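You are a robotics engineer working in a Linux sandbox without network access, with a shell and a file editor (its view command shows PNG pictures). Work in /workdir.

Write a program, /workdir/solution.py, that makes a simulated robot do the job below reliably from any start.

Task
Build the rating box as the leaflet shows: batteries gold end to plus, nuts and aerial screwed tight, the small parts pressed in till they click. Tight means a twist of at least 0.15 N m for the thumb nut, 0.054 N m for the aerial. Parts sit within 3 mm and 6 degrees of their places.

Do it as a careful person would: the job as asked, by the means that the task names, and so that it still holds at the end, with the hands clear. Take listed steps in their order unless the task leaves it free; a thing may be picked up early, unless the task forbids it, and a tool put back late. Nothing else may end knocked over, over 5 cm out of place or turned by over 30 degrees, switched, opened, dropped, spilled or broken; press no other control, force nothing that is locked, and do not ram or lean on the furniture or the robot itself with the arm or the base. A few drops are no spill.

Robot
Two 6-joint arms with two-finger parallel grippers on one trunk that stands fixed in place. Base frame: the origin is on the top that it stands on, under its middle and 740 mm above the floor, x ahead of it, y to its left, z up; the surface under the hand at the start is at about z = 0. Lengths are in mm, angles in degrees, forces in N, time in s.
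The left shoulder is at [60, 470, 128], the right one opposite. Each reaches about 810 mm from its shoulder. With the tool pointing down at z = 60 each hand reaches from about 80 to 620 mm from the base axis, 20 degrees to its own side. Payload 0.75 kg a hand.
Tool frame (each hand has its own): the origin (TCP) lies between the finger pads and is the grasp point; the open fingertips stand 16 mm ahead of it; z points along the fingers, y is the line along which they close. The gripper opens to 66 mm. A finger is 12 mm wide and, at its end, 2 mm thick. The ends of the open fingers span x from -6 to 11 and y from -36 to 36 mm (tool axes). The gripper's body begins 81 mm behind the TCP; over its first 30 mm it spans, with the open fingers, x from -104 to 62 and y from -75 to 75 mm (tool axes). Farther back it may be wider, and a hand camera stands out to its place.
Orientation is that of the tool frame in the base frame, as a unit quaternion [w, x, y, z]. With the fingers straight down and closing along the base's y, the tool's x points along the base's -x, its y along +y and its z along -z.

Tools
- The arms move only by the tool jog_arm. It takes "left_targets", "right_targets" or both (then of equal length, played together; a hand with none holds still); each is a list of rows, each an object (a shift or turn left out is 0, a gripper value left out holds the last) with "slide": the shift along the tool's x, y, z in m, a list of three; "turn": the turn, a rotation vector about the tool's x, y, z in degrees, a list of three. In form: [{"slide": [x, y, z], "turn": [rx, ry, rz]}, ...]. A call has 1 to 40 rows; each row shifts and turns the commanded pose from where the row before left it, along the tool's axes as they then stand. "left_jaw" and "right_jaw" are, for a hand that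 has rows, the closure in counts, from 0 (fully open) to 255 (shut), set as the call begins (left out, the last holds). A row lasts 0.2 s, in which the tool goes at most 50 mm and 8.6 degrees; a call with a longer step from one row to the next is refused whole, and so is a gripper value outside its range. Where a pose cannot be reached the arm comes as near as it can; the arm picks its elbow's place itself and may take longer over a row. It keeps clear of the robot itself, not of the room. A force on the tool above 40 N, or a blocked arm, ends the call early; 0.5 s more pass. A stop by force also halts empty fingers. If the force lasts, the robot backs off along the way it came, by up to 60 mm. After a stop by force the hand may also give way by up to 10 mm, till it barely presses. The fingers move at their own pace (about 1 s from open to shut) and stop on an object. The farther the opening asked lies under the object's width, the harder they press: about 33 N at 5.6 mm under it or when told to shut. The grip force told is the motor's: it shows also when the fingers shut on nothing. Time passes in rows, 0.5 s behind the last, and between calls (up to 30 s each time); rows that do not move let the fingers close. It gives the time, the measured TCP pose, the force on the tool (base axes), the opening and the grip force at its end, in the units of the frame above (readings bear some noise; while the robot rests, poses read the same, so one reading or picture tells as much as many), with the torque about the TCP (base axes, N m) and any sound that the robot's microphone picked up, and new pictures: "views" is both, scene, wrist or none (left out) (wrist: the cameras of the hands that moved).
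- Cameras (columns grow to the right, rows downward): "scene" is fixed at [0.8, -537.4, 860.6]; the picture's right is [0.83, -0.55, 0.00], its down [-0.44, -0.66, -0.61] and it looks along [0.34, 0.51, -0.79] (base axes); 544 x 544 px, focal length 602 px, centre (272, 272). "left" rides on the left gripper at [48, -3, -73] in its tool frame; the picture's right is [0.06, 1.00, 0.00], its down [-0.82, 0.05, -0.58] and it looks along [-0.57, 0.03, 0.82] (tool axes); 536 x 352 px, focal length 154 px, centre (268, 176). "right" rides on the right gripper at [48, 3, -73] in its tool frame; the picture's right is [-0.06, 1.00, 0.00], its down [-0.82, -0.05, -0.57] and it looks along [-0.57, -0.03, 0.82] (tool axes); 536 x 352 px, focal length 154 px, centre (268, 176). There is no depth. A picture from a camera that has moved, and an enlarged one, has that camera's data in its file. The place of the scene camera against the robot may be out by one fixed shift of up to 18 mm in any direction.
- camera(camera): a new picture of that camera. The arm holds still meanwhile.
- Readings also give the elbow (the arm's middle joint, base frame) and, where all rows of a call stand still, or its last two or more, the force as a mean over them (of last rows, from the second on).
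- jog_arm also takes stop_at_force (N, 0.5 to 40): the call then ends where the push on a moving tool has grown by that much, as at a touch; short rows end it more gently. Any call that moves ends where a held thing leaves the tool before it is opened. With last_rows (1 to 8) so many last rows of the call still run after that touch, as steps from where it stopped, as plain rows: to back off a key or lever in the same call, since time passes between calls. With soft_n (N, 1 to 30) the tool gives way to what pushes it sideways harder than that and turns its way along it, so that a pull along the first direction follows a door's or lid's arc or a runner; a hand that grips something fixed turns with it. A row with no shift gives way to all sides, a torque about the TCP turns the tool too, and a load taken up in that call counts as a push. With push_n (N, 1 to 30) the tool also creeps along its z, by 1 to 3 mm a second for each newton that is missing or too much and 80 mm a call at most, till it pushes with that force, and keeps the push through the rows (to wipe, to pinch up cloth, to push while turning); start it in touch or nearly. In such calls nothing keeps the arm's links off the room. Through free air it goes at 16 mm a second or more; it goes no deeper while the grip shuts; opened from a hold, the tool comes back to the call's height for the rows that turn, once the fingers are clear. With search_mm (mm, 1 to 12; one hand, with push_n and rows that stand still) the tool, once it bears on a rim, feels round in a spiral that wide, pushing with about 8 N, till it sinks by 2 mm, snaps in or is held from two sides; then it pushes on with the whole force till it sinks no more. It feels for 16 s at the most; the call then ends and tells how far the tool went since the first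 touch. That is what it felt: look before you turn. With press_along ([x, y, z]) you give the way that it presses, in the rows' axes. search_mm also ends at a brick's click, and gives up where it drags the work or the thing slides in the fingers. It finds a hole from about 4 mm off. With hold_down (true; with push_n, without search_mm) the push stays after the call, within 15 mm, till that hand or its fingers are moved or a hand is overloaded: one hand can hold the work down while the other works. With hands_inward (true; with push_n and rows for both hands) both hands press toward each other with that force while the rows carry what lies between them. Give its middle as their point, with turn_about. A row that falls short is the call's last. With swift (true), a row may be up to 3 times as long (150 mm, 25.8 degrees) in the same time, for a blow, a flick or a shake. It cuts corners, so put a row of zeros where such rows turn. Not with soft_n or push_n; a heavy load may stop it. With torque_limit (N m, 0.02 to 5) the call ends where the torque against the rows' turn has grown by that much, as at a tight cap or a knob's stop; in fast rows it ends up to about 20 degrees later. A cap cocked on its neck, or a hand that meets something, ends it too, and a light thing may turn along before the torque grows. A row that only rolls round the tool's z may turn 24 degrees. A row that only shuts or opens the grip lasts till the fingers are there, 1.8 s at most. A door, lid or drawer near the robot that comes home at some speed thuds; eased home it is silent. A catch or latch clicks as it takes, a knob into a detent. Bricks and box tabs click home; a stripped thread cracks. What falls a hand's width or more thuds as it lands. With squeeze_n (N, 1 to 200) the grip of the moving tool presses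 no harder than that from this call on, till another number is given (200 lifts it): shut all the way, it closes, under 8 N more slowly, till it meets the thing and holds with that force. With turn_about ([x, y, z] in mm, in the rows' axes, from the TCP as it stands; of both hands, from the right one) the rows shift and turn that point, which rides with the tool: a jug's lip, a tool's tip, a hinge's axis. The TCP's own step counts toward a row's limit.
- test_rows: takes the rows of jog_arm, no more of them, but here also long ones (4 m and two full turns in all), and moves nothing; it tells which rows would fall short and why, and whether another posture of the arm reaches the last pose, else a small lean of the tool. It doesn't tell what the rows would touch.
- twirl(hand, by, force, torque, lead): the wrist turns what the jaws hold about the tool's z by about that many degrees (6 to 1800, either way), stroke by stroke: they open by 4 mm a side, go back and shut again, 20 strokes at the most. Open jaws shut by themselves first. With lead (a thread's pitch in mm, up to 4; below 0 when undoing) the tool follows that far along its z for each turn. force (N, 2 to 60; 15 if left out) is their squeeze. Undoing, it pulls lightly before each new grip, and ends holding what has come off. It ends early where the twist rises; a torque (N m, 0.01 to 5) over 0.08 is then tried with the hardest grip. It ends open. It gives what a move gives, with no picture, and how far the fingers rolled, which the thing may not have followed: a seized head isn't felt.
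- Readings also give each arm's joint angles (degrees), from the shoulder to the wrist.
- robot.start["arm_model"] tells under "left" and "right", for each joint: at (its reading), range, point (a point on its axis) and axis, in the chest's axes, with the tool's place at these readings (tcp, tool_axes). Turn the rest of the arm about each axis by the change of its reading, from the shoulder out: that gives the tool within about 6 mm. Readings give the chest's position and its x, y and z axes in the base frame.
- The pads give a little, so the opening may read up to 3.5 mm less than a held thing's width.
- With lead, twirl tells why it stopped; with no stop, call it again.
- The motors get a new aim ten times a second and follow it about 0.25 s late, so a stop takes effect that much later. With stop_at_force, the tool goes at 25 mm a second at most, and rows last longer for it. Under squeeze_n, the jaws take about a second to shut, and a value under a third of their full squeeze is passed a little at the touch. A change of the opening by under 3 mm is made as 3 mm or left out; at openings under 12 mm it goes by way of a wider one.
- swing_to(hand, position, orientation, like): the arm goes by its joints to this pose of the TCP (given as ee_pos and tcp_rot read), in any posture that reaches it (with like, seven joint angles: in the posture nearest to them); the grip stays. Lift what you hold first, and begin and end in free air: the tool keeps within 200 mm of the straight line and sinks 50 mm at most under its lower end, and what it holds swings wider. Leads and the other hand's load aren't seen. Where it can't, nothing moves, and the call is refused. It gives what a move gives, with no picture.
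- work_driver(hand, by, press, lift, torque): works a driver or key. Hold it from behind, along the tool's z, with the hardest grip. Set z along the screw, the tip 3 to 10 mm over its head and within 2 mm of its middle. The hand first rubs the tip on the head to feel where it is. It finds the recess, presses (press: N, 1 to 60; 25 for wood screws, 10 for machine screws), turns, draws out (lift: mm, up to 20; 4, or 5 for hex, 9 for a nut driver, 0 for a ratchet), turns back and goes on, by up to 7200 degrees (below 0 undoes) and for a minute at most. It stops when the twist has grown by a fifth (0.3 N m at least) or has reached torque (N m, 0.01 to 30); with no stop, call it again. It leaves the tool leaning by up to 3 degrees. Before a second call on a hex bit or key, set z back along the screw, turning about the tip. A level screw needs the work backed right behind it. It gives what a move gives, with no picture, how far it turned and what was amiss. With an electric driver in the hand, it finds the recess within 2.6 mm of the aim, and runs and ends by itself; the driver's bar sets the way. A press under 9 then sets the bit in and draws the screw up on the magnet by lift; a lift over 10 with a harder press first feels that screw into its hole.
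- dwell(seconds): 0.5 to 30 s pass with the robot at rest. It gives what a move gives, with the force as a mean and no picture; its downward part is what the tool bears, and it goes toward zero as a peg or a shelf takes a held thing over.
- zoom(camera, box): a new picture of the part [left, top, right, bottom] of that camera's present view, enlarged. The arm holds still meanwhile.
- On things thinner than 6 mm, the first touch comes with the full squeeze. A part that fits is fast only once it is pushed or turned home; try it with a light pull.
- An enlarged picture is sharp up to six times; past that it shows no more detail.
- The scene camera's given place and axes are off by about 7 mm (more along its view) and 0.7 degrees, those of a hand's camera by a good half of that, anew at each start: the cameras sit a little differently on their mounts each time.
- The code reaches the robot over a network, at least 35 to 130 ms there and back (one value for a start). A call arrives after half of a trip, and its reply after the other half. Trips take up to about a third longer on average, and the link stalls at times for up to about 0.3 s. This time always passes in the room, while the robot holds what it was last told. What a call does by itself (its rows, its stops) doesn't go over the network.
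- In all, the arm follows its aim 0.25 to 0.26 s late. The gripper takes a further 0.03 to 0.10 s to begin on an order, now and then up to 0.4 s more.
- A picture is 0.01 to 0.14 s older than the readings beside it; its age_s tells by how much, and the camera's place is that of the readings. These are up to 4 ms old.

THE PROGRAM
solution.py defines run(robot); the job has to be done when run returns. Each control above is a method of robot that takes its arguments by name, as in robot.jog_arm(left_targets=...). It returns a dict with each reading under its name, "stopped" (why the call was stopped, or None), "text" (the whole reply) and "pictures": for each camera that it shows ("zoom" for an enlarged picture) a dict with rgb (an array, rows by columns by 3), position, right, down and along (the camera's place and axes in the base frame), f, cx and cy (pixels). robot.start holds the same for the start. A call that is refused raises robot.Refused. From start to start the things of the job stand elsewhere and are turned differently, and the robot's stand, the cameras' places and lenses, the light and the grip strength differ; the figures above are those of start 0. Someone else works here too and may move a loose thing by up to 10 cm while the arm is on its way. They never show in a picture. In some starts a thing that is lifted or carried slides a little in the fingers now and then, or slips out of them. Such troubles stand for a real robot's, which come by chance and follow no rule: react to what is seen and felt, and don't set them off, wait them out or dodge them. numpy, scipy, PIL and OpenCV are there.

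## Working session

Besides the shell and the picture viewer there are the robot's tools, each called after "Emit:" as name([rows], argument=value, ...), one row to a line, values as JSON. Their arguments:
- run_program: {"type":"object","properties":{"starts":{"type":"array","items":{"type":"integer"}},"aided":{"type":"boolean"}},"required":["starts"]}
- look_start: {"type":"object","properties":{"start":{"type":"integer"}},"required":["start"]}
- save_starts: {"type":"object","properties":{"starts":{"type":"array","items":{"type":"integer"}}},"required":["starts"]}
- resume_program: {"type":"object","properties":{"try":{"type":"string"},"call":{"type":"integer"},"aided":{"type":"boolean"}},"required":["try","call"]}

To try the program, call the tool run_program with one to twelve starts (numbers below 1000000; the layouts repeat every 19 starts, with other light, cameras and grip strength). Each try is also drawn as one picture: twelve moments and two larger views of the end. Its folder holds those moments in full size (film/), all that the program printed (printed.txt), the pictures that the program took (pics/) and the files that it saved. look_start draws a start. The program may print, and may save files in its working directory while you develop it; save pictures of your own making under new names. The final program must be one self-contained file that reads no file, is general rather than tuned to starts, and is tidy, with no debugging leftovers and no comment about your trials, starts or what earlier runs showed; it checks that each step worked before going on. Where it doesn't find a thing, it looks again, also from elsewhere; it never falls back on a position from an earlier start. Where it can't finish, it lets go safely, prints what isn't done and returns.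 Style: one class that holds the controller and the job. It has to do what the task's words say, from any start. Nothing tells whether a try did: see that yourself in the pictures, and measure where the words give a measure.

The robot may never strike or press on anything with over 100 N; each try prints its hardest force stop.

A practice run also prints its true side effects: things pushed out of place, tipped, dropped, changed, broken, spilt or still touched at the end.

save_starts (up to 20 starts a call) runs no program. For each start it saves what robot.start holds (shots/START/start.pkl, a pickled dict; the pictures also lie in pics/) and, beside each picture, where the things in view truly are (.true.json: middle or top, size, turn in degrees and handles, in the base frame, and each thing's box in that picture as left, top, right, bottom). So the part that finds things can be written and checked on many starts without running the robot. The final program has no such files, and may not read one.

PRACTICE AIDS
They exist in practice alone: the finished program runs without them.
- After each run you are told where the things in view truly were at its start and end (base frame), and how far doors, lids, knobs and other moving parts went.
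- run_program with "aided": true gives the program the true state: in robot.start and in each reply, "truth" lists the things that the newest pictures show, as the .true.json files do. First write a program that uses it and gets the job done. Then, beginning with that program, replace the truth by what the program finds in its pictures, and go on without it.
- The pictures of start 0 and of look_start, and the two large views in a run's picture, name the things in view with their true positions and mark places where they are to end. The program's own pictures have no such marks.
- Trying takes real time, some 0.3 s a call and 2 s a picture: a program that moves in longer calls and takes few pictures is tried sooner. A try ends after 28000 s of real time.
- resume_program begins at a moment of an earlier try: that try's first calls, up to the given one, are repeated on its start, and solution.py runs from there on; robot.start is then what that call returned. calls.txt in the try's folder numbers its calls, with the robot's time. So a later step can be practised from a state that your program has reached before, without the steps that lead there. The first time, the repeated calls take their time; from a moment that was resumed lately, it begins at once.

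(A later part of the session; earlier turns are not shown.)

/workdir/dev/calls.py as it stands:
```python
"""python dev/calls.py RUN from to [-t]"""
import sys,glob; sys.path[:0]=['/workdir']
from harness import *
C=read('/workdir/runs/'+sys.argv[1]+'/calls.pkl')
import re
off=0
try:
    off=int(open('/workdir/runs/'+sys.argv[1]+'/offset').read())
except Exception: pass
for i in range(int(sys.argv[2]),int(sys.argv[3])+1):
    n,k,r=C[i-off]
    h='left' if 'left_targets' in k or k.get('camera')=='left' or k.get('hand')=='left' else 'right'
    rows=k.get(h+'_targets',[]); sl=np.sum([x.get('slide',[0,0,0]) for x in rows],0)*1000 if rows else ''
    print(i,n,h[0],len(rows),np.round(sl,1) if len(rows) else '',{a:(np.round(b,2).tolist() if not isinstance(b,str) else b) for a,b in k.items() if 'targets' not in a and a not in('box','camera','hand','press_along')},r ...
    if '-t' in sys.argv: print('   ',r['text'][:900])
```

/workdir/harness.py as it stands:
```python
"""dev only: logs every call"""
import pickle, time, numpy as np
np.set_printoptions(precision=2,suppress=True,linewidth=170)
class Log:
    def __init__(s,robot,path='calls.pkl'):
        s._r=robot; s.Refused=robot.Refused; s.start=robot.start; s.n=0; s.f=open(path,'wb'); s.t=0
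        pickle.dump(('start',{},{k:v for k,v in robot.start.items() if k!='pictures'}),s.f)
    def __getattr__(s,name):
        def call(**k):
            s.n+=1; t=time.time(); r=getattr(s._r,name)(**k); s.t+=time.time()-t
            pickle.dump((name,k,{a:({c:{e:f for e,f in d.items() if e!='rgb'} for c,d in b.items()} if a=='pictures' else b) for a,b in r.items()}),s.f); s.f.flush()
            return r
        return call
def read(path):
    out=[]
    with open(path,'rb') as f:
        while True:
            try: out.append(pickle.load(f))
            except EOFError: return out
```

View /workdir/v/a.png

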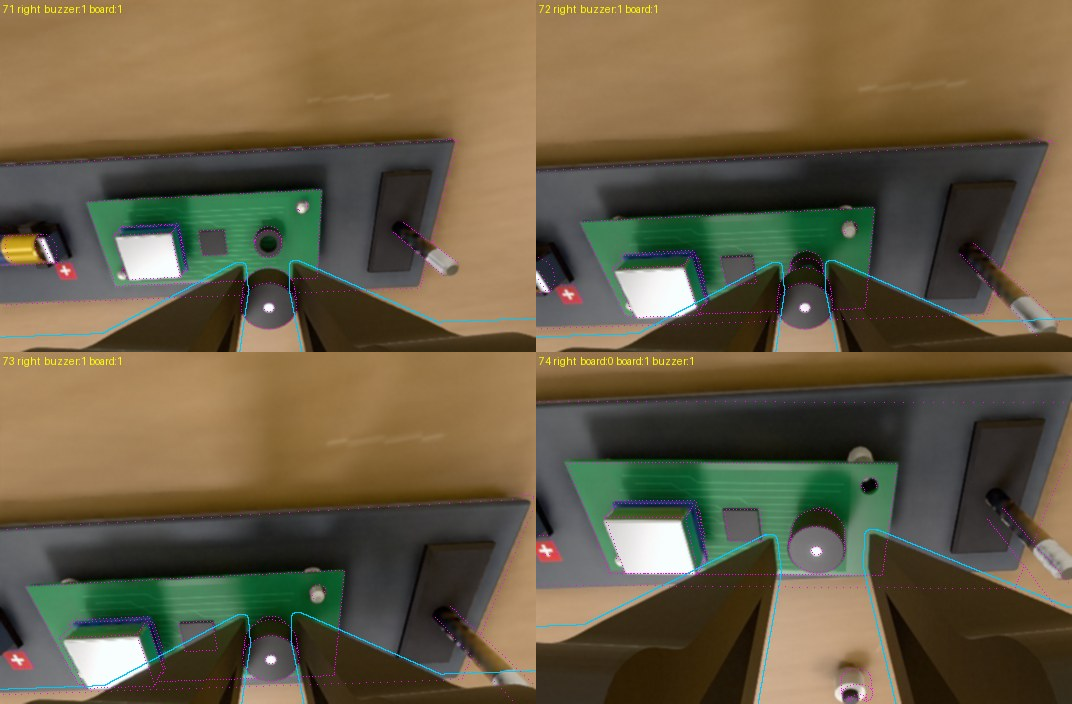

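```bash
cd /workdir && python dev/calls.py 058_start64 288 299 | cut -c1-330; cat src/e_motion.py
```

```text
288 jog_arm r 15 [ 4.8  3.8 46.2] {} 687.7 [334.4, -4.2, 52.7] [0.6, 0.4, 0.8] 16.6  
289 zoom r 0  {} None None None None  
290 jog_arm r 16 [0.8 0.6 2.1] {} 692.0 [334.5, -4.8, 50.2] [0.5, 0.4, 0.2] 16.6  
291 jog_arm r 11 [0 0 0] {'push_n': 5} 694.8 [335.1, -4.4, 43.1] [-0.6, -2.0, 5.8] 16.6  
292 zoom r 0  {} None None None None  
293 jog_arm r 11 [-1.1  4.5  5.3] {'push_n': 10} 698.2 [335.0, -4.8, 42.7] [0.4, 0.4, 11.5] 16.6  
294 jog_arm r 10 [-0.8  3.   4.5] {'push_n': 15} 700.8 [335.3, -4.9, 41.7] [2.1, 4.0, 14.6] 16.6 snap 
295 jog_arm r 5 [  2.1  -7.  -20.4] {} 702.5 [335.3, -4.9, 41.9] [0.0, 0.0, 2.7] 16.6  
296 jog_arm r 2 [0 0 0] {'right_jaw': 156} 703.7 [334.7, -6.0, 41.6] [-0.7, -0.9, 1.0] 25.5  
297 jog_arm r 6 [ -0.9  -2.1 -38.1] {} 705.5 [332.1, -8.6, 62.6] [-0.6, 0.0, -0.5] 25.5  
298 jog_arm r 2 [ 2.2 -2.7 -9.2] {} 706.5 [335.1, -5.7, 71.7] [-0.1, -0.2, -1.6] 25.5  
299 zoom r 0  {} None None None None  

    # ------------------------------------------------------------ moving

    def take_in(self, reply):
        """Keeps a reply's readings and what was heard, and notices when a held thing is gone."""
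        for hand, arm in self.arms.items():
            arm.q, arm.opening = read_joints(hand, reply), reply[hand + "_opening"]
            arm.force, arm.torque = np.array(reply[hand + "_wrist_force"]), np.array(reply[hand + "_wrist_torque"])
        heard = str(reply.get("heard"))
        self.clicked = (self.clicked or "snap" in heard) and "pop" not in heard
        for hand, arm in self.arms.items():
            thing = arm.load
            if thing is not None and (arm.opening < 3 or f"({hand} hand): the held thing left" in str(reply["stopped"])):
                self.lose(thing, fell=True)
                raise RuntimeError(f"the {thing.kind} slipped out of the fingers")
        return reply

    def joints_for(self, hand, tool, near=None):
        """The readings at which the tool truly has this pose."""
        q = joints_at(hand, shifted(tool, *-self.arms[hand].errors[18:]), near)
        if q is None:
            raise RuntimeError("a pose is out of reach")
        return q - self.bend(hand, q)

    def anchor(self, hand, trust=1.0):
        """Reckons from the readings what the arm is being told, when it touches nothing."""
        self.arms[hand].aim = self.arms[hand].aim + trust * (self.bearing(hand) - self.arms[hand].aim)

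    def aims_along(self, hand, path):
        """What to tell the joints so that, despite weight and friction, they pass these readings."""
        arm = self.arms[hand]
        aims = []
        for before, q in zip([arm.q] + path, path):
            arm.lead = np.clip(arm.lead + (q - before) / 0.25, -1, 1)
            aims.append(q - SAG * weight_torques(hand, q) + FRICTION * arm.lead)
        return aims

    def send(self, hand, aims, pace=45.0, rest=1, opening=None, **options):
        """Commands an arm through these aims, at so many mm a row."""
        arm = self.arms[hand]
        rows = []
        for aim in aims:
            rows += rows_between(hand, arm.aim, aim, pace)
            arm.aim = aim
        rows += [{}] * rest
        if opening is not None:
            options[hand + "_jaw"] = jaw_counts(opening)
        for first in range(0, len(rows), 40):
            reply = self.take_in(self.robot.jog_arm(**{hand + "_targets": rows[first:first + 40]}, **options))
            if reply["stopped"]:
                break
        return reply

    def drift(self, hand, aims, trust=1.0, **options):
        """Commands an arm through these aims in free air."""
        reply = self.send(hand, aims, **options)
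        self.anchor(hand, trust)
        if reply["stopped"]:
            raise RuntimeError(f"the {hand} arm was stopped: {reply['stopped']}")

    def glide(self, hand, path, **options):
        """Moves through free air along these readings."""
        self.drift(hand, self.aims_along(hand, path), **options)

    def line_to(self, hand, tool):
        """Readings along a straight way to a pose."""
        start = self.where(hand)
        change = np.concatenate([tool[:3, 3] - start[:3, 3], turn_of(tool[:3, :3] @ start[:3, :3].T)])
        count = 1 + int(norm(change[:3]) / 25 + norm(change[3:]) / 8)
        return [self.joints_for(hand, displaced(start, change * (step + 1) / count), self.arms[hand].q) for step in range(count)]

    def rise(self, hand, by, **options):
        goal = shifted(self.where(hand), z=by)
        for _ in range(3):
            self.glide(hand, self.line_to(hand, goal), **options)
            if (goal - self.where(hand))[2, 3] < 4 + by / 8:
                return

    def set_jaws(self, hand, opening, **options):
        return self.send(hand, [], opening=opening, **options)

    def settle(self, hand, tool, within=0.9, reach=10.0, **options):
        """Comes down onto a pose from above, again and again till it is there. A turn counts as it does at this reach."""
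        arm = self.arms[hand]
        for attempt in range(14):
            goal, above = (self.joints_for(hand, shifted(tool, z=lift), arm.q) for lift in (0, 10))
            arm.lead = np.clip((goal - above) / 0.25, -1, 1)
            top, end = (q - SAG * weight_torques(hand, q) for q in (above, goal))
            shake = [top - FRICTION * (arm.lead - swing * (1 - np.abs(arm.lead))) for swing in (2.2, 2.2, -1.6, -1.6, 1.05, 1.05)]
            self.drift(hand, shake + [end + FRICTION * arm.lead], trust=0.7 if attempt else 1.0, pace=8, **options)
            now = self.where(hand)
            miss = np.append((now - tool)[:3, 3] * (1, 1, 0.3), math.radians(turn_of(now @ inverse(tool))[2]) * reach)
            if norm(miss) < within * (1 + attempt / 12):
                return
        if norm(miss) > 8:
            raise RuntimeError(f"the {hand} hand does not get to its place")

    def bearing(self, hand, force=(0, 0, 0), torque=(0, 0, 0)):
        """What the joints have to be told for the tool to bear this load where it stands."""
        arm = self.arms[hand]
        effects = joint_effects(hand, arm.q)
        loads = np.degrees(effects[:3]).T @ force / 1000 + effects[3:].T @ torque
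        return arm.q - SAG * weight_torques(hand, arm.q) + FRICTION * arm.lead - GIVE * loads

    def press(self, hand, force, rows=8, **options):
        """Pushes down with this force. Before a firm push the joints are told how far they will give, so that it bears straight."""
        arm = self.arms[hand]
        aims = [self.bearing(hand, (0, 0, force))] if force >= 10 else []
        down = -tool_at(hand, (aims + [arm.aim])[0])[2, :3]
        reply = self.send(hand, aims, pace=3, rest=rows, push_n=force, press_along=down.tolist(), **options)
        if reply["stopped"] or "search_mm" in options:
            arm.aim = self.bearing(hand, arm.force, arm.torque)
        else:
            told, felt = (tool_at(hand, q) for q in (arm.aim, self.bearing(hand, (0, 0, max(arm.force[2], 0)))))
            arm.aim = joints_at(hand, shifted(told, z=(felt - told)[2, 3]), arm.aim)
        return reply

    def relax(self, hand, keep=0.0):
        """Aims the arm at where it stands, so that it presses down with only this force and stays there when friction stops holding it."""
        arm = self.arms[hand]
        arm.lead = np.zeros(6)
        for _ in range(3):
            self.send(hand, [self.bearing(hand, (0, 0, keep))], pace=10, rest=2)
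            if norm(arm.force - (0, 0, keep)) < 4 + keep / 2:
                return
            arm.aim = self.bearing(hand, arm.force, arm.torque)

    def roll(self, hand, by, step, opening, **options):
        """Sets the fingers, and then rolls the wrist by so many degrees a row. Gives whether it was stopped."""
        arm = self.arms[hand]
        count = math.ceil(abs(by) / step)
        rows = [{}] * 2 + [{"turn": [0, 0, by / count]} for _ in range(count)]
        reply = self.take_in(self.robot.jog_arm(**{hand + "_targets": rows, hand + "_jaw": jaw_counts(opening)}, **options))
        arm.aim = arm.q if reply["stopped"] else arm.aim - (0, 0, 0, 0, 0, SIDE[hand] * by)
        return bool(reply["stopped"])

    def room(self, but=()):
        """Height maps of all that stands on the table, widened by each of GAPS."""
        standing = [thing for thing in self.known() if not self.holder(thing) and all(thing is not each for each in but)]
        heights = height_map(self.fixtures + [(thing.shape, self.where(thing)) for thing in standing])
        return [widened(heights, gap) for gap in GAPS]

    def body(self, opening, load=None, grip=None):
        """Points on a hand and what it holds, in the tool's frame, and the headroom that each needs."""
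        points = gripper_points(opening)
        margins = 0.1 * (FINGERTIP - points[:, 2])
        if load is not None:
            low, high = bounds(load.shape)
            held = np.mgrid[tuple(slice(one, two, (2 + int((two - one) / 12)) * 1j) for one, two in zip(low, high))]
            points = np.vstack([points, carry(grip, held.reshape(3, -1).T)])
        return points, np.concatenate([margins, np.zeros(len(points) - len(margins))])

    def travel(self, hand, tool, **options):
        """Goes to a pose in free air, over whatever stands in between."""
        arm = self.arms[hand]
        goal = self.joints_for(hand, tool)
        room = self.room()
        points, margins = self.body(arm.opening, arm.load, arm.load and arm.load.pose)

        def gap(one, two, headroom):
            steps = np.linspace(one, two, 3 + int(np.abs(two - one).max() / 1.5))
            clouds = np.array([carry(shifted(tool_at(hand, q + self.bend(hand, q)), *arm.errors[18:]), points) for q in steps])
            return clearance(room, clouds, margins + headroom).min()

        ways = []
        for back, fold in ((0, 0), (4, 0), (8, 0), (14, 3), (20, 8), (28, 20), (36, 36)):
            ends = [np.clip(q + (0, -back, fold, 0, back - fold, 0), JOINT_LOW, JOINT_HIGH) for q in (arm.q, goal)]
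            merit = min(gap(*ends, 22), 14 + 5 * min(gap(arm.q, ends[0], 0), gap(ends[1], goal, 0), 2))
            ways.append((merit - 0.05 * back, ends + [goal] if back else [goal]))
            if merit == GAPS[-1]:
                break
        self.glide(hand, max(ways, key=lambda way: way[0])[1], **options)

    def park(self, hand):
        side = SIDE[hand]
        goal = pointing_down(230, side * 430, 250)
        if norm((self.where(hand) - goal)[:3, 3]) > 40:
            self.travel(hand, goal)
```

```bash
cd /workdir && cat src/d_class.py
```

```text
# ---------------------------------------------------------------- the controller and the job

JOINT_ERROR = (0.4, 0.4, 0.4, 2.5, 2.5, 2.5)
JOINT_PLAY = np.array([0.08, 0.12, 0.12, 0.6, 0.6, 0.4])
JOINT_GIVE = (0.0, 0.08, 0.12, 1.2, 1.2, 0.0)
BASE_ERROR = (4.0, 4.0, 2.5)
MOUNT_ERROR = (3.5, 3.0, 4.5, 0.3, 0.3, 0.3)
JUST_SET = (0.5, 0.5, 2.0, 2.0, 2.0, 1.0)  # how far from its seat a small part may be when it is let go
LYING_FLAT, LYING_ANYHOW = (8, 8, 0.7, 1.5, 1.5, 5), (8, 8, 7, 10, 10, 10)  # how far a stray thing may be from a guess
STANDOFF = 42.0  # above a grip, where the hand stops to look
JAW_SLACK = 12.0
STOPOVER_COST = 4.0
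FINGER_BOX = [134, 100, 402, 276]
OVERVIEW_BOX = [148, 0, 388, 158]
VIEWS = (  # x, y to the hand's own side, yaw, pitch; the second round looks behind the tall things
    ((250, 120, 0, 0), (310, 120, 0, -25), (310, 370, 0, -25), (250, 370, 0, 0), (190, 300, 0, 10), (160, 120, 0, 10)),
    ((400, 330, -90, -10), (420, 200, -90, -25), (420, 400, -45, -20), (280, 250, -90, -10), (180, 230, -90, -10), (230, 330, 90, 0)))


class RatingBox:
    """Keeps one joint estimate of the arms' errors and the things' poses, and does the job with it."""

    def __init__(self, robot):
        self.robot = robot
        self.covariance = np.zeros((0, 0))
        self.arms = {hand: self.new_arm(hand) for hand in SIDE}
        self.things = [self.new_thing(kind) for kind in KINDS]
        self.chassis, self.hood, self.board = self.things[:3]
        self.fixtures = [(SHAPES["mast"], pose())] + [(SHAPES["arm base"], pose(*at[:2])) for at in SHOULDER.values()]
        self.clutter = np.ones(GRID_SIZE, bool)
        self.rehearsal = None
        self.clicked = self.box_adrift = False

    def new_slot(self, deviations):
        first = len(self.covariance)
        self.covariance = block_diag(self.covariance, np.diag(np.square(deviations)))
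        return slice(first, len(self.covariance))

    def new_thing(self, kind):
        return SimpleNamespace(kind=kind, shape=SHAPES[kind], parent=None, pose=None, slot=self.new_slot(np.zeros(6)),
                               last_pose=pose(x=300), fell=False, lay=pose(), decoys=[], attempts=[], cover=[], fitted=False)

    def new_arm(self, hand):
        start = self.robot.start
        q = read_joints(hand, start)
        mount = inverse(tool_at(hand, q)) @ camera_pose(start["pictures"][hand])
        return SimpleNamespace(
            q=q, aim=q - SAG * weight_torques(hand, q), lead=np.zeros(6), opening=start[hand + "_opening"],
            force=np.zeros(3), torque=np.zeros(3), load=None, errors=np.zeros(21), given_mount=mount, seen_at=q, red_gain=1.0,
            focus=start["pictures"][hand]["f"], size=np.array(start["pictures"][hand]["rgb"].shape[1::-1]),
            slot=self.new_slot(np.concatenate([JOINT_ERROR, JOINT_PLAY, JOINT_GIVE, BASE_ERROR])),
            camera=SimpleNamespace(parent=hand, pose=mount, slot=self.new_slot(MOUNT_ERROR)))

    # ------------------------------------------------------------ the estimate

    def bend(self, hand, q):
        """How far the joints truly are from these readings."""
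        errors = self.arms[hand].errors
        return errors[:6] + errors[6:12] + errors[12:18] * weight_torques(hand, q)

    def locate(self, frame):
        """The true pose of a hand, camera or thing, and how it moves with each estimated error."""
        effects = np.zeros((6, len(self.covariance)))
        if frame is None:
            return np.eye(4), effects
        if isinstance(frame, str):
            arm = self.arms[frame]
            q = arm.q + self.bend(frame, arm.q)
            joints = joint_effects(frame, q)
            effects[:, arm.slot] = np.hstack([joints, joints, joints * weight_torques(frame, arm.q), np.eye(6, 3)])
            return shifted(tool_at(frame, q), *arm.errors[18:]), effects
        parent, effects = self.locate(frame.parent)
        placed = parent @ frame.pose
        effects = levered(effects, placed[:3, 3] - parent[:3, 3])
        effects[:, frame.slot] += np.kron(np.eye(2), parent[:3, :3])
        return placed, effects

    def where(self, frame):
        return self.locate(frame)[0]

    def holder(self, thing):
        return thing.parent if isinstance(thing.parent, str) else None

    def root(self, thing):
        """The thing at the bottom of the assembly that this one belongs to."""
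        return thing if thing.parent is None or self.holder(thing) else self.root(thing.parent)

    def known(self):
        return [thing for thing in self.things if self.root(thing).pose is not None]

    def put(self, thing, parent, placed, deviations):
        """Starts a new estimate of a thing's pose in its parent's frame."""
        thing.parent, thing.pose = parent, placed
        self.pin(thing.slot)
        self.loosen(thing, deviations)

    def pin(self, slot):
        self.covariance[slot] = 0
        self.covariance[:, slot] = 0

    def loosen(self, thing, deviations, pivot=(0, 0, 0)):
        """Allows for a thing having shifted, and turned about this point of it."""
        changes = levered(np.diag(deviations), thing.pose[:3, :3] @ np.negative(pivot))
        self.covariance[thing.slot, thing.slot] += changes @ changes.T

    def rattle(self, hand, kept):
        """Forgets all but this share of where the joints lie within their play."""
        arm = self.arms[hand]
        play = slice(arm.slot.start + 6, arm.slot.start + 12)
        arm.errors[6:12] *= kept
        self.covariance[play] *= kept
        self.covariance[:, play] *= kept
        self.covariance[play, play] += np.diag((1 - kept ** 2) * JOINT_PLAY ** 2)

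    def snapshot(self):
        frames = self.known() + [arm.camera for arm in self.arms.values()]
        return self.covariance.copy(), [(frame, frame.pose) for frame in frames], [arm.errors.copy() for arm in self.arms.values()]

    def restore(self, snapshot):
        covariance, frames, errors = snapshot
        self.covariance = covariance.copy()
        for frame, placed in frames:
            if frame.pose is not None:
                frame.pose = placed
        for arm, each in zip(self.arms.values(), errors):
            arm.errors = each.copy()

    def against_camera(self, picture, frame):
        """A frame's pose, and its movement relative to the picture's camera for each estimated error."""
        picture.camera, camera_effects = self.locate(self.arms[picture.hand].camera)
        placed, effects = self.locate(frame)
        return placed, effects - levered(camera_effects, placed[:3, 3] - picture.camera[:3, 3])

    def absorb(self, effects, fit, floor, final=True):
        """Takes an edge fit into the estimate; floor is the covariance that no fit gets below."""
        damping = np.linalg.inv(np.eye(6) + fit.certainty @ floor)
        certainty, evidence = damping @ fit.certainty, damping @ fit.evidence
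        shared = self.covariance @ effects.T
        gain = shared @ np.linalg.inv(np.eye(6) + certainty @ effects @ shared)
        change = gain @ evidence
        for arm in self.arms.values():
            arm.errors += change[arm.slot]
        for frame in self.known() + [arm.camera for arm in self.arms.values()]:
            frame.pose = displaced(frame.pose, change[frame.slot])
        if final:
            covariance = self.covariance - gain @ certainty @ shared.T
            self.covariance = (covariance + covariance.T) / 2

    # ------------------------------------------------------------ seeing

    def develop(self, hand, shot):
        """Turns a hand camera's shot into a picture to measure in."""
        arm = self.arms[hand]
        self.rattle(hand, math.exp(-norm(arm.q - arm.seen_at) / 150 - 0.002))
        arm.seen_at = arm.q
        rgb = cv2.GaussianBlur(shot["rgb"] * np.float32([arm.red_gain, 1, 1]), (0, 0), 0.8)
        picture = SimpleNamespace(hand=hand, rgb=rgb, focus=shot["f"], centre=np.array([shot["cx"], shot["cy"]]) - 0.5,
                                  q=arm.q, camera=arm.camera.pose, free=np.ones(rgb.shape[:2], bool))
        for side in (-1, 1):
            blot(picture.free, picture, finger_slices(arm.opening, side, (16, -44)), 1 + picture.focus / 150)
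            blot(picture.free, picture, finger_root(arm.opening, side), 4)
        picture.camera = self.where(arm.camera)
        picture.colours = colour_maps(rgb, picture.free, picture.camera[2, 3] < 250)
        return picture

    def measure_mount(self, pictures):
        """Finds where a camera sits on its hand, from pictures of the fingers at different openings."""
        camera = self.arms[pictures[0][0].hand].camera
        shifts = np.mgrid[-14:14.1:1.4, -11.2:11.3:1.4, -16.8:16.9:1.4].reshape(3, -1).T
        contrast = 0
        for picture, opening in pictures:
            picture.camera, picture.free[:] = camera.pose, True
            lines = finger_edges(opening)[::2]
            normals = edge_offsets(picture, lines[:, :3], lines[:, 3:6], 1)[0]
            normals *= np.sign(((project(picture, lines[:, :3]) - project(picture, finger_core(lines, opening))) * normals)
                               .sum(1, keepdims=True))
            pixels = project(picture, lines[:, :3] - shifts[:, None])
            light = np.log(picture.rgb.mean(2) + 10)
            outside, inside = (light[pixel_at(light, pixels + 4 * way * normals)[:2]] for way in (1, -1))
            contrast = contrast + np.clip(outside - inside, -0.5, 0.5).mean(1)
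        self.put(camera, camera.parent, shifted(camera.pose, *shifts[contrast.argmax()]), MOUNT_ERROR)
        for reach, (picture, opening) in [(5, pictures[0]), (5, pictures[1])] * 2 + [(2, each) for each in pictures]:
            tool, effects = self.against_camera(picture, picture.hand)
            fit = fit_edges(picture, placed_edges(tool, finger_edges(opening)), tool[:3, 3],
                            effects @ self.covariance @ effects.T, np.zeros(6), np.linspace(reach, 1.8, 4))
            self.absorb(effects, fit, np.diag(np.square([0.08, 0.08, 0.08, 0.15, 0.15, 0.15])), final=reach == 2)
        return fit.share > 0.6

    def blocked(self, picture, points, thing, placed):
        """Which of these points on a thing in this pose lie behind another thing, or behind the other hand's fingers."""
        eye = picture.camera[:3, 3]
        covered = np.zeros(len(points), bool)
        pixels = project(picture, points)
        others = [other for other in self.known() if other is not thing and not (thing.fitted and other is thing.parent)]
        for shape, at in [(other.shape, self.where(other)) for other in others] + [(thing.cover, placed)]:
            if shape:
                box = project(picture, carry(at, corners(*bounds(shape))))
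                if (box.max(0) > pixels.min(0)).all() and (box.min(0) < pixels.max(0)).all():
                    covered |= hidden(shape, carry(inverse(at), points), carry(inverse(at), eye))
        return covered

    def surround(self, picture, thing):
        """How well each pixel would do as the ground round a thing."""
        own = picture.colours[COLOURS.index(OWN_COLOUR[thing.kind])]
        blends_in = thing.parent is self.hood and OWN_COLOUR[thing.kind] == OWN_COLOUR["hood"]
        return np.maximum(picture.colours[-1], 0.7) * (1 - own * (not blends_in))

    def edges_of(self, picture, thing, placed, change):
        """The edges of a thing that the picture would show after this displacement, at its pose before it."""
        moved = displaced(placed, change)
        eye = picture.camera[:3, 3]
        edges = outline(thing.shape, carry(inverse(moved), eye), min(4.0 * norm(placed[:3, 3] - eye) / picture.focus, 3.0))
        edges = edges[in_view(picture, carry(moved, edges[:, :3]))]
        if len(edges):
            edges = edges[~self.blocked(picture, carry(moved, edges[:, :3]), thing, moved)]
        return placed_edges(placed, edges)

    def match(self, picture, thing, placed, spread, tries, least):
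        """Looks for a thing near a pose, by its colours and then its edges.

        Gives None if less than this share of it is in view, and else the best fit, with a score for its colours.
        """
        pattern = pattern_in(picture, thing.shape, placed)
        if pattern is None:
            return None
        clear = ~self.blocked(picture, pattern.points, thing, placed)
        if pattern.weights[clear & in_view(picture, pattern.points)].sum() < least:
            return None
        pattern = SimpleNamespace(points=pattern.points[clear], colours=pattern.colours[clear],
                                  weights=pattern.weights[clear] / pattern.weights[clear].sum())
        origin, surround, chance = placed[:3, 3], self.surround(picture, thing), np.random.default_rng(0)
        reach = np.clip(2.0 * picture.focus / norm(origin - picture.camera[:3, 3]), 3, 10)
        scale = root_of(spread)
        best = SimpleNamespace(merit=-1.0, score=0.0, share=0.0)
        for attempt in range(tries):
            if attempt % 4 == 0:
                start, score = best_change(picture, pattern, origin, spread, surround, chance)
                edges = self.edges_of(picture, thing, placed, start)
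            else:
                start = (attempt > 1) * (best.change + scale @ chance.normal(0, 0.4, 6))
            if (score < (0.5 if tries > 1 else 0.56) and not self.holder(thing)) or len(edges) < 12:
                return best
            fit = fit_edges(picture, edges, origin, spread, start, np.linspace(reach * (1 - attempt % 2 / 2) + 0.5, 1.8, 5))
            points = carry(displaced(placed, fit.change) @ inverse(placed), pattern.points)
            fit.seen = pattern.weights @ in_view(picture, points)
            fit.score = 0.5 + (likeness(picture, pattern, points, surround) - 0.5) / max(fit.seen, 0.3)
            fit.merit = fit.score + fit.share - 0.004 * norm(np.linalg.pinv(scale, 1e-4) @ fit.change) ** 2
            best = max(best, fit, key=lambda each: each.merit)
        edges = self.edges_of(picture, thing, placed, best.change)
        if len(edges) >= 12:
            vars(best).update(vars(fit_edges(picture, edges, origin, spread, best.change, (2.5, 1.8, 1.8))))
        return best

    def track(self, picture, thing, least=0.3):
        """Measures a thing that should be in the picture.

        Gives the share of its edges that fit, 0 if it is not there, or None if too little of it shows.
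        """
        before = self.snapshot()
        for last in (False, True):
            placed, effects = self.against_camera(picture, thing)
            fit = self.match(picture, thing, placed, effects @ self.covariance @ effects.T, 16, least)
            if fit is None or fit.share < (0.42 if fit.score > 0.6 else 0.6 if self.holder(thing) else 0.78):
                self.restore(before)
                return fit and 0.0
            sight = placed[:3, 3] - picture.camera[:3, 3]
            floor = np.diag(np.square([0.12] * 3 + [math.degrees(0.35 / fit.extent) + 0.03] * 3))
            floor[:3, :3] += np.outer(sight, sight) * (0.5 * norm(sight) / picture.focus / fit.extent + (0.15 if thing.cover else 0.006)) ** 2
            final = last or (norm(fit.change[:3]) < 5 and norm(fit.change[3:]) < 2)
            self.absorb(effects, fit, floor, final)
            if final:
                picture.camera = self.where(self.arms[picture.hand].camera)
                return fit.share

    def open_table(self, picture, but=None):
        """The pixels that neither the robot nor a known thing covers."""
        allowed = picture.free.copy()
        for shape, placed in self.fixtures + [(thing.shape, self.where(thing)) for thing in self.known() if thing is not but]:
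            for solid in shape[:3]:
                top = min(solid.high[2], max(picture.camera[2, 3] - 120, 60))
                blot(allowed, picture, carry(placed, rim_points(solid, top)), 0)
        return allowed

    def levels(self, picture):
        """The heights at which a stray thing may lie, each with the pixels that would show it there."""
        found = [(0.0, self.open_table(picture))]
        for base in [self.hood] if self.hood.fitted else [self.hood, self.chassis] + [self.board] * self.board.fitted:
            if self.root(base).pose is not None and not self.holder(base):
                top = carry(self.where(base), corners(base.shape[0].low, base.shape[0].high)[1::2])
                beside = picture.free.copy()
                blot(beside, picture, top + (0, 0, 10), 0)
                found.append((top[:, 2].mean(), picture.free & ~beside))
        return found

    def spot(self, picture, thing, rests, allowed, tries=1):
        """Where on the table the picture may show this thing: (score, pose), the best first."""
        found = []
        for rest in rests:
            for guess, deviations in table_guesses(picture, thing.kind, rest, allowed, self.surround(picture, thing)):
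                self.put(thing, None, guess, (300, 300, 0, 0, 0, 0))
                effects = self.against_camera(picture, thing)[1]
                spread = effects @ self.covariance @ effects.T
                sideways = np.eye(6)[[0, 1, 5]]
                spread -= spread @ sideways.T @ np.linalg.solve(sideways @ spread @ sideways.T + 1e-3 * np.eye(3), sideways @ spread)
                spread += np.diag(np.square(deviations))
                fit = self.match(picture, thing, guess, spread, tries, 0.35)
                if fit is not None and fit.score > 0.6:
                    flat = displaced(guess, fit.change * (1, 1, 0, 0, 0, 1))
                    edges = 0.3 if tries == 1 else 0.6
                    found.append((((1 - edges) * fit.score + edges * fit.share) * (0.9 + 0.1 * fit.seen), flat))
                thing.pose = None
        return sorted(found, key=lambda each: -each[0])
```

```bash
cd /workdir && cat src/g_plan.py; sed -n '/^HOLDS/,$p' src/b_shapes.py
```

```text
    # ------------------------------------------------------------ choosing how to carry a thing

    def strain(self, hand, tool, room, body):
        """How awkward a tool pose and the way down to it are; infinite if they cannot be had."""
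        if abs(tool[2, 1]) > 0.35 or tool[2, 2] > -0.5:
            return math.inf
        postures = [joints_at(hand, shifted(tool, *-self.arms[hand].errors[18:] + (0, 0, lift))) for lift in (0, STANDOFF + 10)]
        if any(q is None for q in postures):
            return math.inf
        slack = np.minimum(postures - JOINT_LOW * (1, 1, 1, 1, 0, 1), JOINT_HIGH - postures).min(0) - (5, 3, 4, 10, 18, 12)
        cloud = carry(tool, body[0])
        gap = clearance(room, cloud, body[1])
        if slack.min() < 0 or gap < 0:
            return math.inf
        lean = math.degrees(math.acos(min(-tool[2, 2], 1)))
        tight = np.square(ramp(slack, np.array([20, 10, 30, 40, 25, 40]), 0)) @ (1, 1, 5, 1, 1, 1)
        grazing = self.clutter[cells_of(cloud[(cloud[:, 2] < 30) & (body[0][:, 2] < -40)])].any()
        return (lean / 25) ** 2 + tight + 12 / (2 + gap) + 15 * grazing + 0.001 * abs(postures[0][5]) + 0.004 * abs(postures[0][3])

    def takes(self, thing, placed, room):
        """The best way to take a thing that lies in this pose, for each hand and grip."""
        bodies, best = {}, {}
        for name, drawback, spun, tool in grips_of(thing.kind, placed):
            grip = inverse(spun) @ tool
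            if name not in bodies:
                bodies[name] = self.body(width_of(thing.kind, grip) + JAW_SLACK)
            palm = bodies[name][0][bodies[name][0][:, 2] < -50]
            for hand in SIDE:
                failures = sum(hand == tried and np.vdot(tool[:3, :3], turned) > 2.9 for tried, turned in thing.attempts)
                cost = drawback + failures ** 2 + self.strain(hand, tool, room, bodies[name])
                if cost < best.get((hand, name), (math.inf,))[0] and distance_to(thing.shape, carry(grip, palm)).min() > 8:
                    best[hand, name] = (cost, hand, spun, grip)
        return sorted(best.values(), key=lambda take: take[0])

    def placing(self, thing, hand, grip, target, room):
        """How awkward it is to bring a thing that is held so to a target, and the best pose for it there."""
        body = self.body(width_of(thing.kind, grip) + JAW_SLACK / 2)
        return cheapest((self.strain(hand, goal @ grip, room, body), goal) for goal in variants(thing.kind, target))

    def stopovers(self, thing, seat, room):
        """Poses on free table at which a thing might be put down on its way."""
        here = self.where(thing)
        spots = np.mgrid[90:531:10, -400:401:10, 0:1].reshape(3, -1).T
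        hands = [min(SHOULDER.values(), key=lambda shoulder: norm(shoulder - each[:3, 3])) for each in (here, seat)]
        reach = np.array([np.linalg.norm((spots - shoulder)[:, :2], axis=1) for shoulder in hands])
        effort = (np.abs(reach - 380) ** 3).sum(0) + 1000 * np.linalg.norm(spots - here[:3, 3], axis=1)
        margin = 8 if thing.kind == "hood" else 24
        low, high = bounds(thing.shape)
        footprint = np.mgrid[tuple(slice(one - margin, two + margin, 9j if two - one < 99 else 50j) for one, two in zip(low, high))]
        taken = self.clutter | (room[2] > 0)
        found = []
        for rest in safe_rests(thing.kind, thing.lay if self.holder(thing) else here):
            covered = 4 * np.unique(np.rint(carry(rest, footprint.reshape(3, -1).T)[:, :2] / 4), axis=0)
            free = ~taken[cells_of(spots[:, None, :2] + covered)].any(1)
            chosen = []
            for index in np.flatnonzero(free)[np.argsort(effort[free])]:
                if all(norm(spots[index] - spots[other]) > 30 + 5 * len(chosen) for other in chosen):
                    chosen.append(index)
                    if len(chosen) == (14 if stands(thing.kind, rest) else 3 if thing is self.hood else 7):
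                        break
            found += [pose(*spots[index]) @ rest for index in chosen]
        return found + [thing.lay] * (thing is self.board and bool(self.holder(thing)))

    def plan(self, thing, seat):
        """The next move on the easiest way to a thing's seat. A move with no goal passes the thing to the other hand."""
        room, here = self.room(but=(thing,)), self.where(thing)
        stops = functools.cache(lambda: self.stopovers(thing, seat, room))
        ways = {}

        def from_hand(hand, grip, spare):
            """The cost, the next goal and whether that is the seat, with so many stopovers to spare."""
            key = hand, spare, (grip.round(1) + 0.0).tobytes()
            if key not in ways:
                cost, goal = self.placing(thing, hand, grip, seat, room)
                best = math.inf if thing.kind in THREADS and grip[2, 2] > -0.995 else cost, goal, True
                if thing.kind in PASSABLE and grip[2, 2] > 0.8:
                    cost = 10 * (1 - grip[2, 2]) + from_hand(OTHER[hand], upright_grip(thing.kind), spare)[0]
                    best = cheapest([best, (STOPOVER_COST + cost, None, False)])
                for index, stop in enumerate(stops() if spare else ()):
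                    cost, goal = self.placing(thing, hand, grip, stop, room)
                    if STOPOVER_COST + cost < best[0]:
                        best = cheapest([best, (STOPOVER_COST + cost + from_stop(index, spare - 1), goal, False)])
                ways[key] = best
            return ways[key]

        @functools.cache
        def from_stop(index, spare):
            return first_move(self.takes(thing, stops()[index], room), spare).cost

        def first_move(takes, spare):
            best = SimpleNamespace(cost=math.inf)
            for cost, hand, spun, grip in takes:
                if cost < best.cost:
                    onward, goal, final = from_hand(hand, grip, spare)
                    if cost + onward < best.cost:
                        best = SimpleNamespace(cost=cost + onward, hand=hand, start=spun, grip=grip, goal=goal, final=final)
            return best

        takes = [(0.0, thing.parent, here, inverse(thing.pose))] if self.holder(thing) else self.takes(thing, here, room)
        for spare, limit in enumerate((8, 25, math.inf)):
            move = first_move(takes, spare)
            if move.cost < limit:
                return move
        raise RuntimeError(f"no hand can bring the {thing.kind} to its place")

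    def meeting(self, giver, held, grips):
        """A pose in mid-air for a thing held so, and the one of these grips for the other hand, with both cameras looking down."""
        def merit(choice):
            tools = {giver: choice[0] @ held, OTHER[giver]: choice[0] @ choice[1]}
            postures = [joints_at(hand, tool) for hand, tool in tools.items()]
            if any(q is None for q in postures):
                return -math.inf
            slack = np.minimum(postures - JOINT_LOW * (1, 1, 1, 1, 0, 1), JOINT_HIGH - postures) * (1, 1, 1, 0.5, 1, 0.5)
            return slack.min() + 5 * sum(tool[2, 0] for tool in tools.values())

        places = [pose(x, 0, 230, rx=90 * SIDE[giver]) @ pose(rz=roll) for x in (250, 270, 290) for roll in range(0, 360, 15)]
        return max(((placed, grip) for placed in places for grip in grips), key=merit)
HOLDS = {"hood": (31, (2, 0, 2)), "board": (1, (3, 0, 11)), "battery": (0, (3, 0, 12.5)), "radio": (11, (3, 0, 11.5)),
         "buzzer": (10, (3, 0, 11)), "nut": (12.6, (1, 0, 8)), "knob": (10, (3, 0, 10)), "lens": (12.5, (3, 0, 15)),
         "aerial": (24, (1.3, 0, 12)), **{colour: (16, (3, 0, 14)) for colour in BUTTON_COLOURS}}
# How far above its seat each part first meets its base, and how far above it a loose part comes to rest once it is in.
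ENTRIES = {"battery": (10.5, 5.5), "board": (6, 0), "radio": (6, 3.5), "buzzer": (5.5, 1), "hood": (15, 0), "nut": (11.2, 7),
           "knob": (11.5, 1), "lens": (5.2, 1), "aerial": (9.3, 3), **{colour: (11, 2) for colour in BUTTON_COLOURS}}
SURELY_IN = {"aerial": 2.5, "radio": 1.8}  # heights under which these are in; above them it takes a search to tell
CLICKING = ("battery", "radio", "buzzer", "knob", "lens") + BUTTON_COLOURS
PASSABLE = ("radio", "buzzer", "nut", "knob", "lens") + BUTTON_COLOURS  # from hand to hand
# For each screwed part: the twist that counts as tight (N m), the thread's pitch, and the degrees a row at which it is run down.
THREADS = {"nut": (0.15, 1.25, 22.0), "aerial": (0.054, 1.0, 6.0)}
PITCHES = (0, -10, 10, -15, 15, -20, 20, -26, -32, 35, -44, -55)


def variants(kind, placed):
    """The poses that are as good as this one."""
    return [placed @ pose(rz=spin) for spin in range(0, 360, 15 if kind in ROUND else 180 if kind == "radio" else 360)]


def stands(kind, placed):
    """Whether it is a round thing with its axis upright."""
    return kind in ROUND and abs(placed[2, 2]) > 0.95


def grips_of(kind, placed):
    """Ways to hold a thing that lies in this pose: a name for the grip, its drawback, the thing's pose spun to suit it, the tool's pose."""
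    height, pad = HOLDS[kind]
    point = carry(placed, (0, 0, height))
    standing = stands(kind, placed)
    if kind == "board" and point[2] < 4:  # too thin to be taken by its edges off the table
        point, pad = carry(placed, (RADIO_SOCKET, 0, 5.2)), (3, 0, 14)
    elif kind in ROUND and kind != "battery" and not standing:
        pad = (3, 0, 12)
    if kind in ROUND:
        across = np.cross(placed[:3, 2], (0, 0, 1))
    else:
        across = placed[:3, int(kind != "radio" or abs(placed[2, 1]) < abs(placed[2, 0]) + 0.2)]
    along = math.degrees(math.atan2(across[1], across[0])) + 90
    for turn in range(0, 360, 15 if standing else 180 if kind in ("hood", "board", "aerial") else 90):
        crosswise = turn % 180 == 90 and not standing
        yaw = turn if standing else along + turn
        closing = placed[:3, :3].T @ rotation((0, 0, yaw - 90 * crosswise))[:, 1]
        spun = placed @ pose(rz=math.degrees(math.atan2(-closing[0], closing[1]))) if kind in ROUND else placed
        at = middle_of(SHAPES[kind], placed) if crosswise else point
        back = np.maximum(pad, (0, 0, FINGERTIP + 2.5 - at[2]))
        roll = 0 if standing or crosswise else math.degrees(math.asin(across[2])) * (1 if turn else -1)
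        for pitch in PITCHES:
            yield (pitch, standing or yaw), 12.0 * crosswise, spun, pose(*at, rz=yaw) @ pose(rx=roll) @ pointing_down(0, 0, 0, 0, pitch) @ pose(*-back)
    if kind == "board" and placed[2, 2] > 0.9:  # where room is short, by the round socket from any side
        for yaw, pitch in itertools.product(range(0, 360, 30), (0, -10, 10)):
            tool = pointing_down(*carry(placed, (BUZZER_SOCKET, 0, 5.5)), along + yaw, pitch) @ pose(-3, 0, -14)
            yield (pitch, yaw, "socket"), 5.0, placed, tool


def upright_grip(kind):
    """The tool's pose in the frame of a standing thing that it holds from straight above."""
    height, pad = HOLDS[kind]
    return pointing_down(0, 0, height) @ pose(*np.negative(pad))


def span_of(kind, grip):
    """Where along the closing axis the two fingers meet a thing with this grip, the tool's pose in the thing's frame."""
    face, wide = np.mgrid[-1:9.1:1, 0:1, -16:14.1:2].reshape(3, -1).T, FULL_OPENING / 2
    depths = [first_hit(SHAPES[kind], carry(grip, face + (0, wide * side, 0)), np.tile(-side * grip[:3, 1], (len(face), 1)))[0].min()
              for side in (-1, 1)]
    return (wide - np.minimum(depths, wide)) * (-1, 1)


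def width_of(kind, grip):
    return np.ptp(span_of(kind, grip))


def resting(kind, turn):
    """The pose of a thing that is turned so and touches the table."""
    points = np.vstack([rim_points(solid, solid.high[2]) for solid in SHAPES[kind]])
    return shifted(turn, *-middle_of(SHAPES[kind], turn)[:2], -carry(turn, points)[:, 2].min())


def laid_out(kind):
    return [LAID_OUT.get(kind, pose())]


def any_rest(kind):
    """All the ways in which a thing may lie: as it was laid out, or on a side of its hull that is under its middle."""
    if kind in ("chassis", "hood"):
        return [pose()]
    shape = SHAPES[kind]
    volumes = [np.prod(solid.high - solid.low) for solid in shape]
    middle = np.average([(solid.low + solid.high) / 2 for solid in shape], 0, volumes)
    leans = np.radians(np.arange(181))
    rests = laid_out(kind) + [resting(kind, pose(rx=130))] * (kind == "lens")
    for axis in (0, 1) if kind == "radio" else (0,):
        points = np.vstack([corners(solid.low, solid.high) for solid in shape]) - middle
        heights = (np.outer(np.sin(leans), points[:, axis]) - np.outer(np.cos(leans), points[:, 2])).max(1)
        padded = np.pad(heights, 1, "reflect")
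        for lean in np.flatnonzero((heights < padded[:-2]) & (heights <= padded[2:])):
            rest = resting(kind, pose(rx=lean) if axis else pose(ry=lean))
            if all(abs(rest[2, 2] - other[2, 2]) + abs(rest[2, 0] - other[2, 0]) + abs(rest[2, 3] - other[2, 3]) / 30 > 0.15 for other in rests):
                rests.append(rest)
    return rests


def safe_rests(kind, lay):
    """The ways in which a thing may be put down: as it is fitted, on its head, or as it last lay."""
    turns = [pose(ry=90)] if kind == "battery" else [] if kind == "lens" else [pose(rz=heading(lay))]
    if kind in PASSABLE:
        turns.append(pose(rx=180))
    if all(abs(lay[2, :3] @ turn[2, :3]) < 0.9 for turn in turns) and kind != "battery":
        turns.append(lay)
    step = 6 if kind == "hood" else 30
    return [pose(rz=yaw) @ resting(kind, turn) for turn in turns for yaw in range(0, 360, 360 if stands(kind, turn) else step)]


def on_table(kind, shift, turn):
    """How far the pose of a thing on the table may be out, given that for its place and heading."""
    lean = 0.7 if kind in ("battery", "aerial") else 0.05
    return shift, shift, 1.0 if kind in ON_HOLDERS else 0.2, lean, lean, turn


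# The leaflet's steps: what goes where on which base.
STEPS = ([("battery", "chassis", pose(x, 0, 20.8, ry=90)) for x in CELLS]
         + [("board", "chassis", pose(60, 0, 20)), ("radio", "board", pose(RADIO_SOCKET, 0, 2)),
            ("buzzer", "board", pose(BUZZER_SOCKET, 0, 2.6)), ("hood", "chassis", pose(z=DECK))]
         + [("nut", "hood", pose(x, 0, ROOF)) for x in STUDS]
         + [(colour, "hood", pose(x, ROW, ROOF - 11)) for colour, x in zip(BUTTON_COLOURS, BUTTON_HOLES)]
         + [("knob", "hood", pose(KNOB_SHAFT, ROW, ROOF + 0.6)), ("lens", "hood", pose(LENS_HOLE, ROW, ROOF - 5.2)),
            ("aerial", "hood", pose(AERIAL_STUD, ROW, ROOF))])
```

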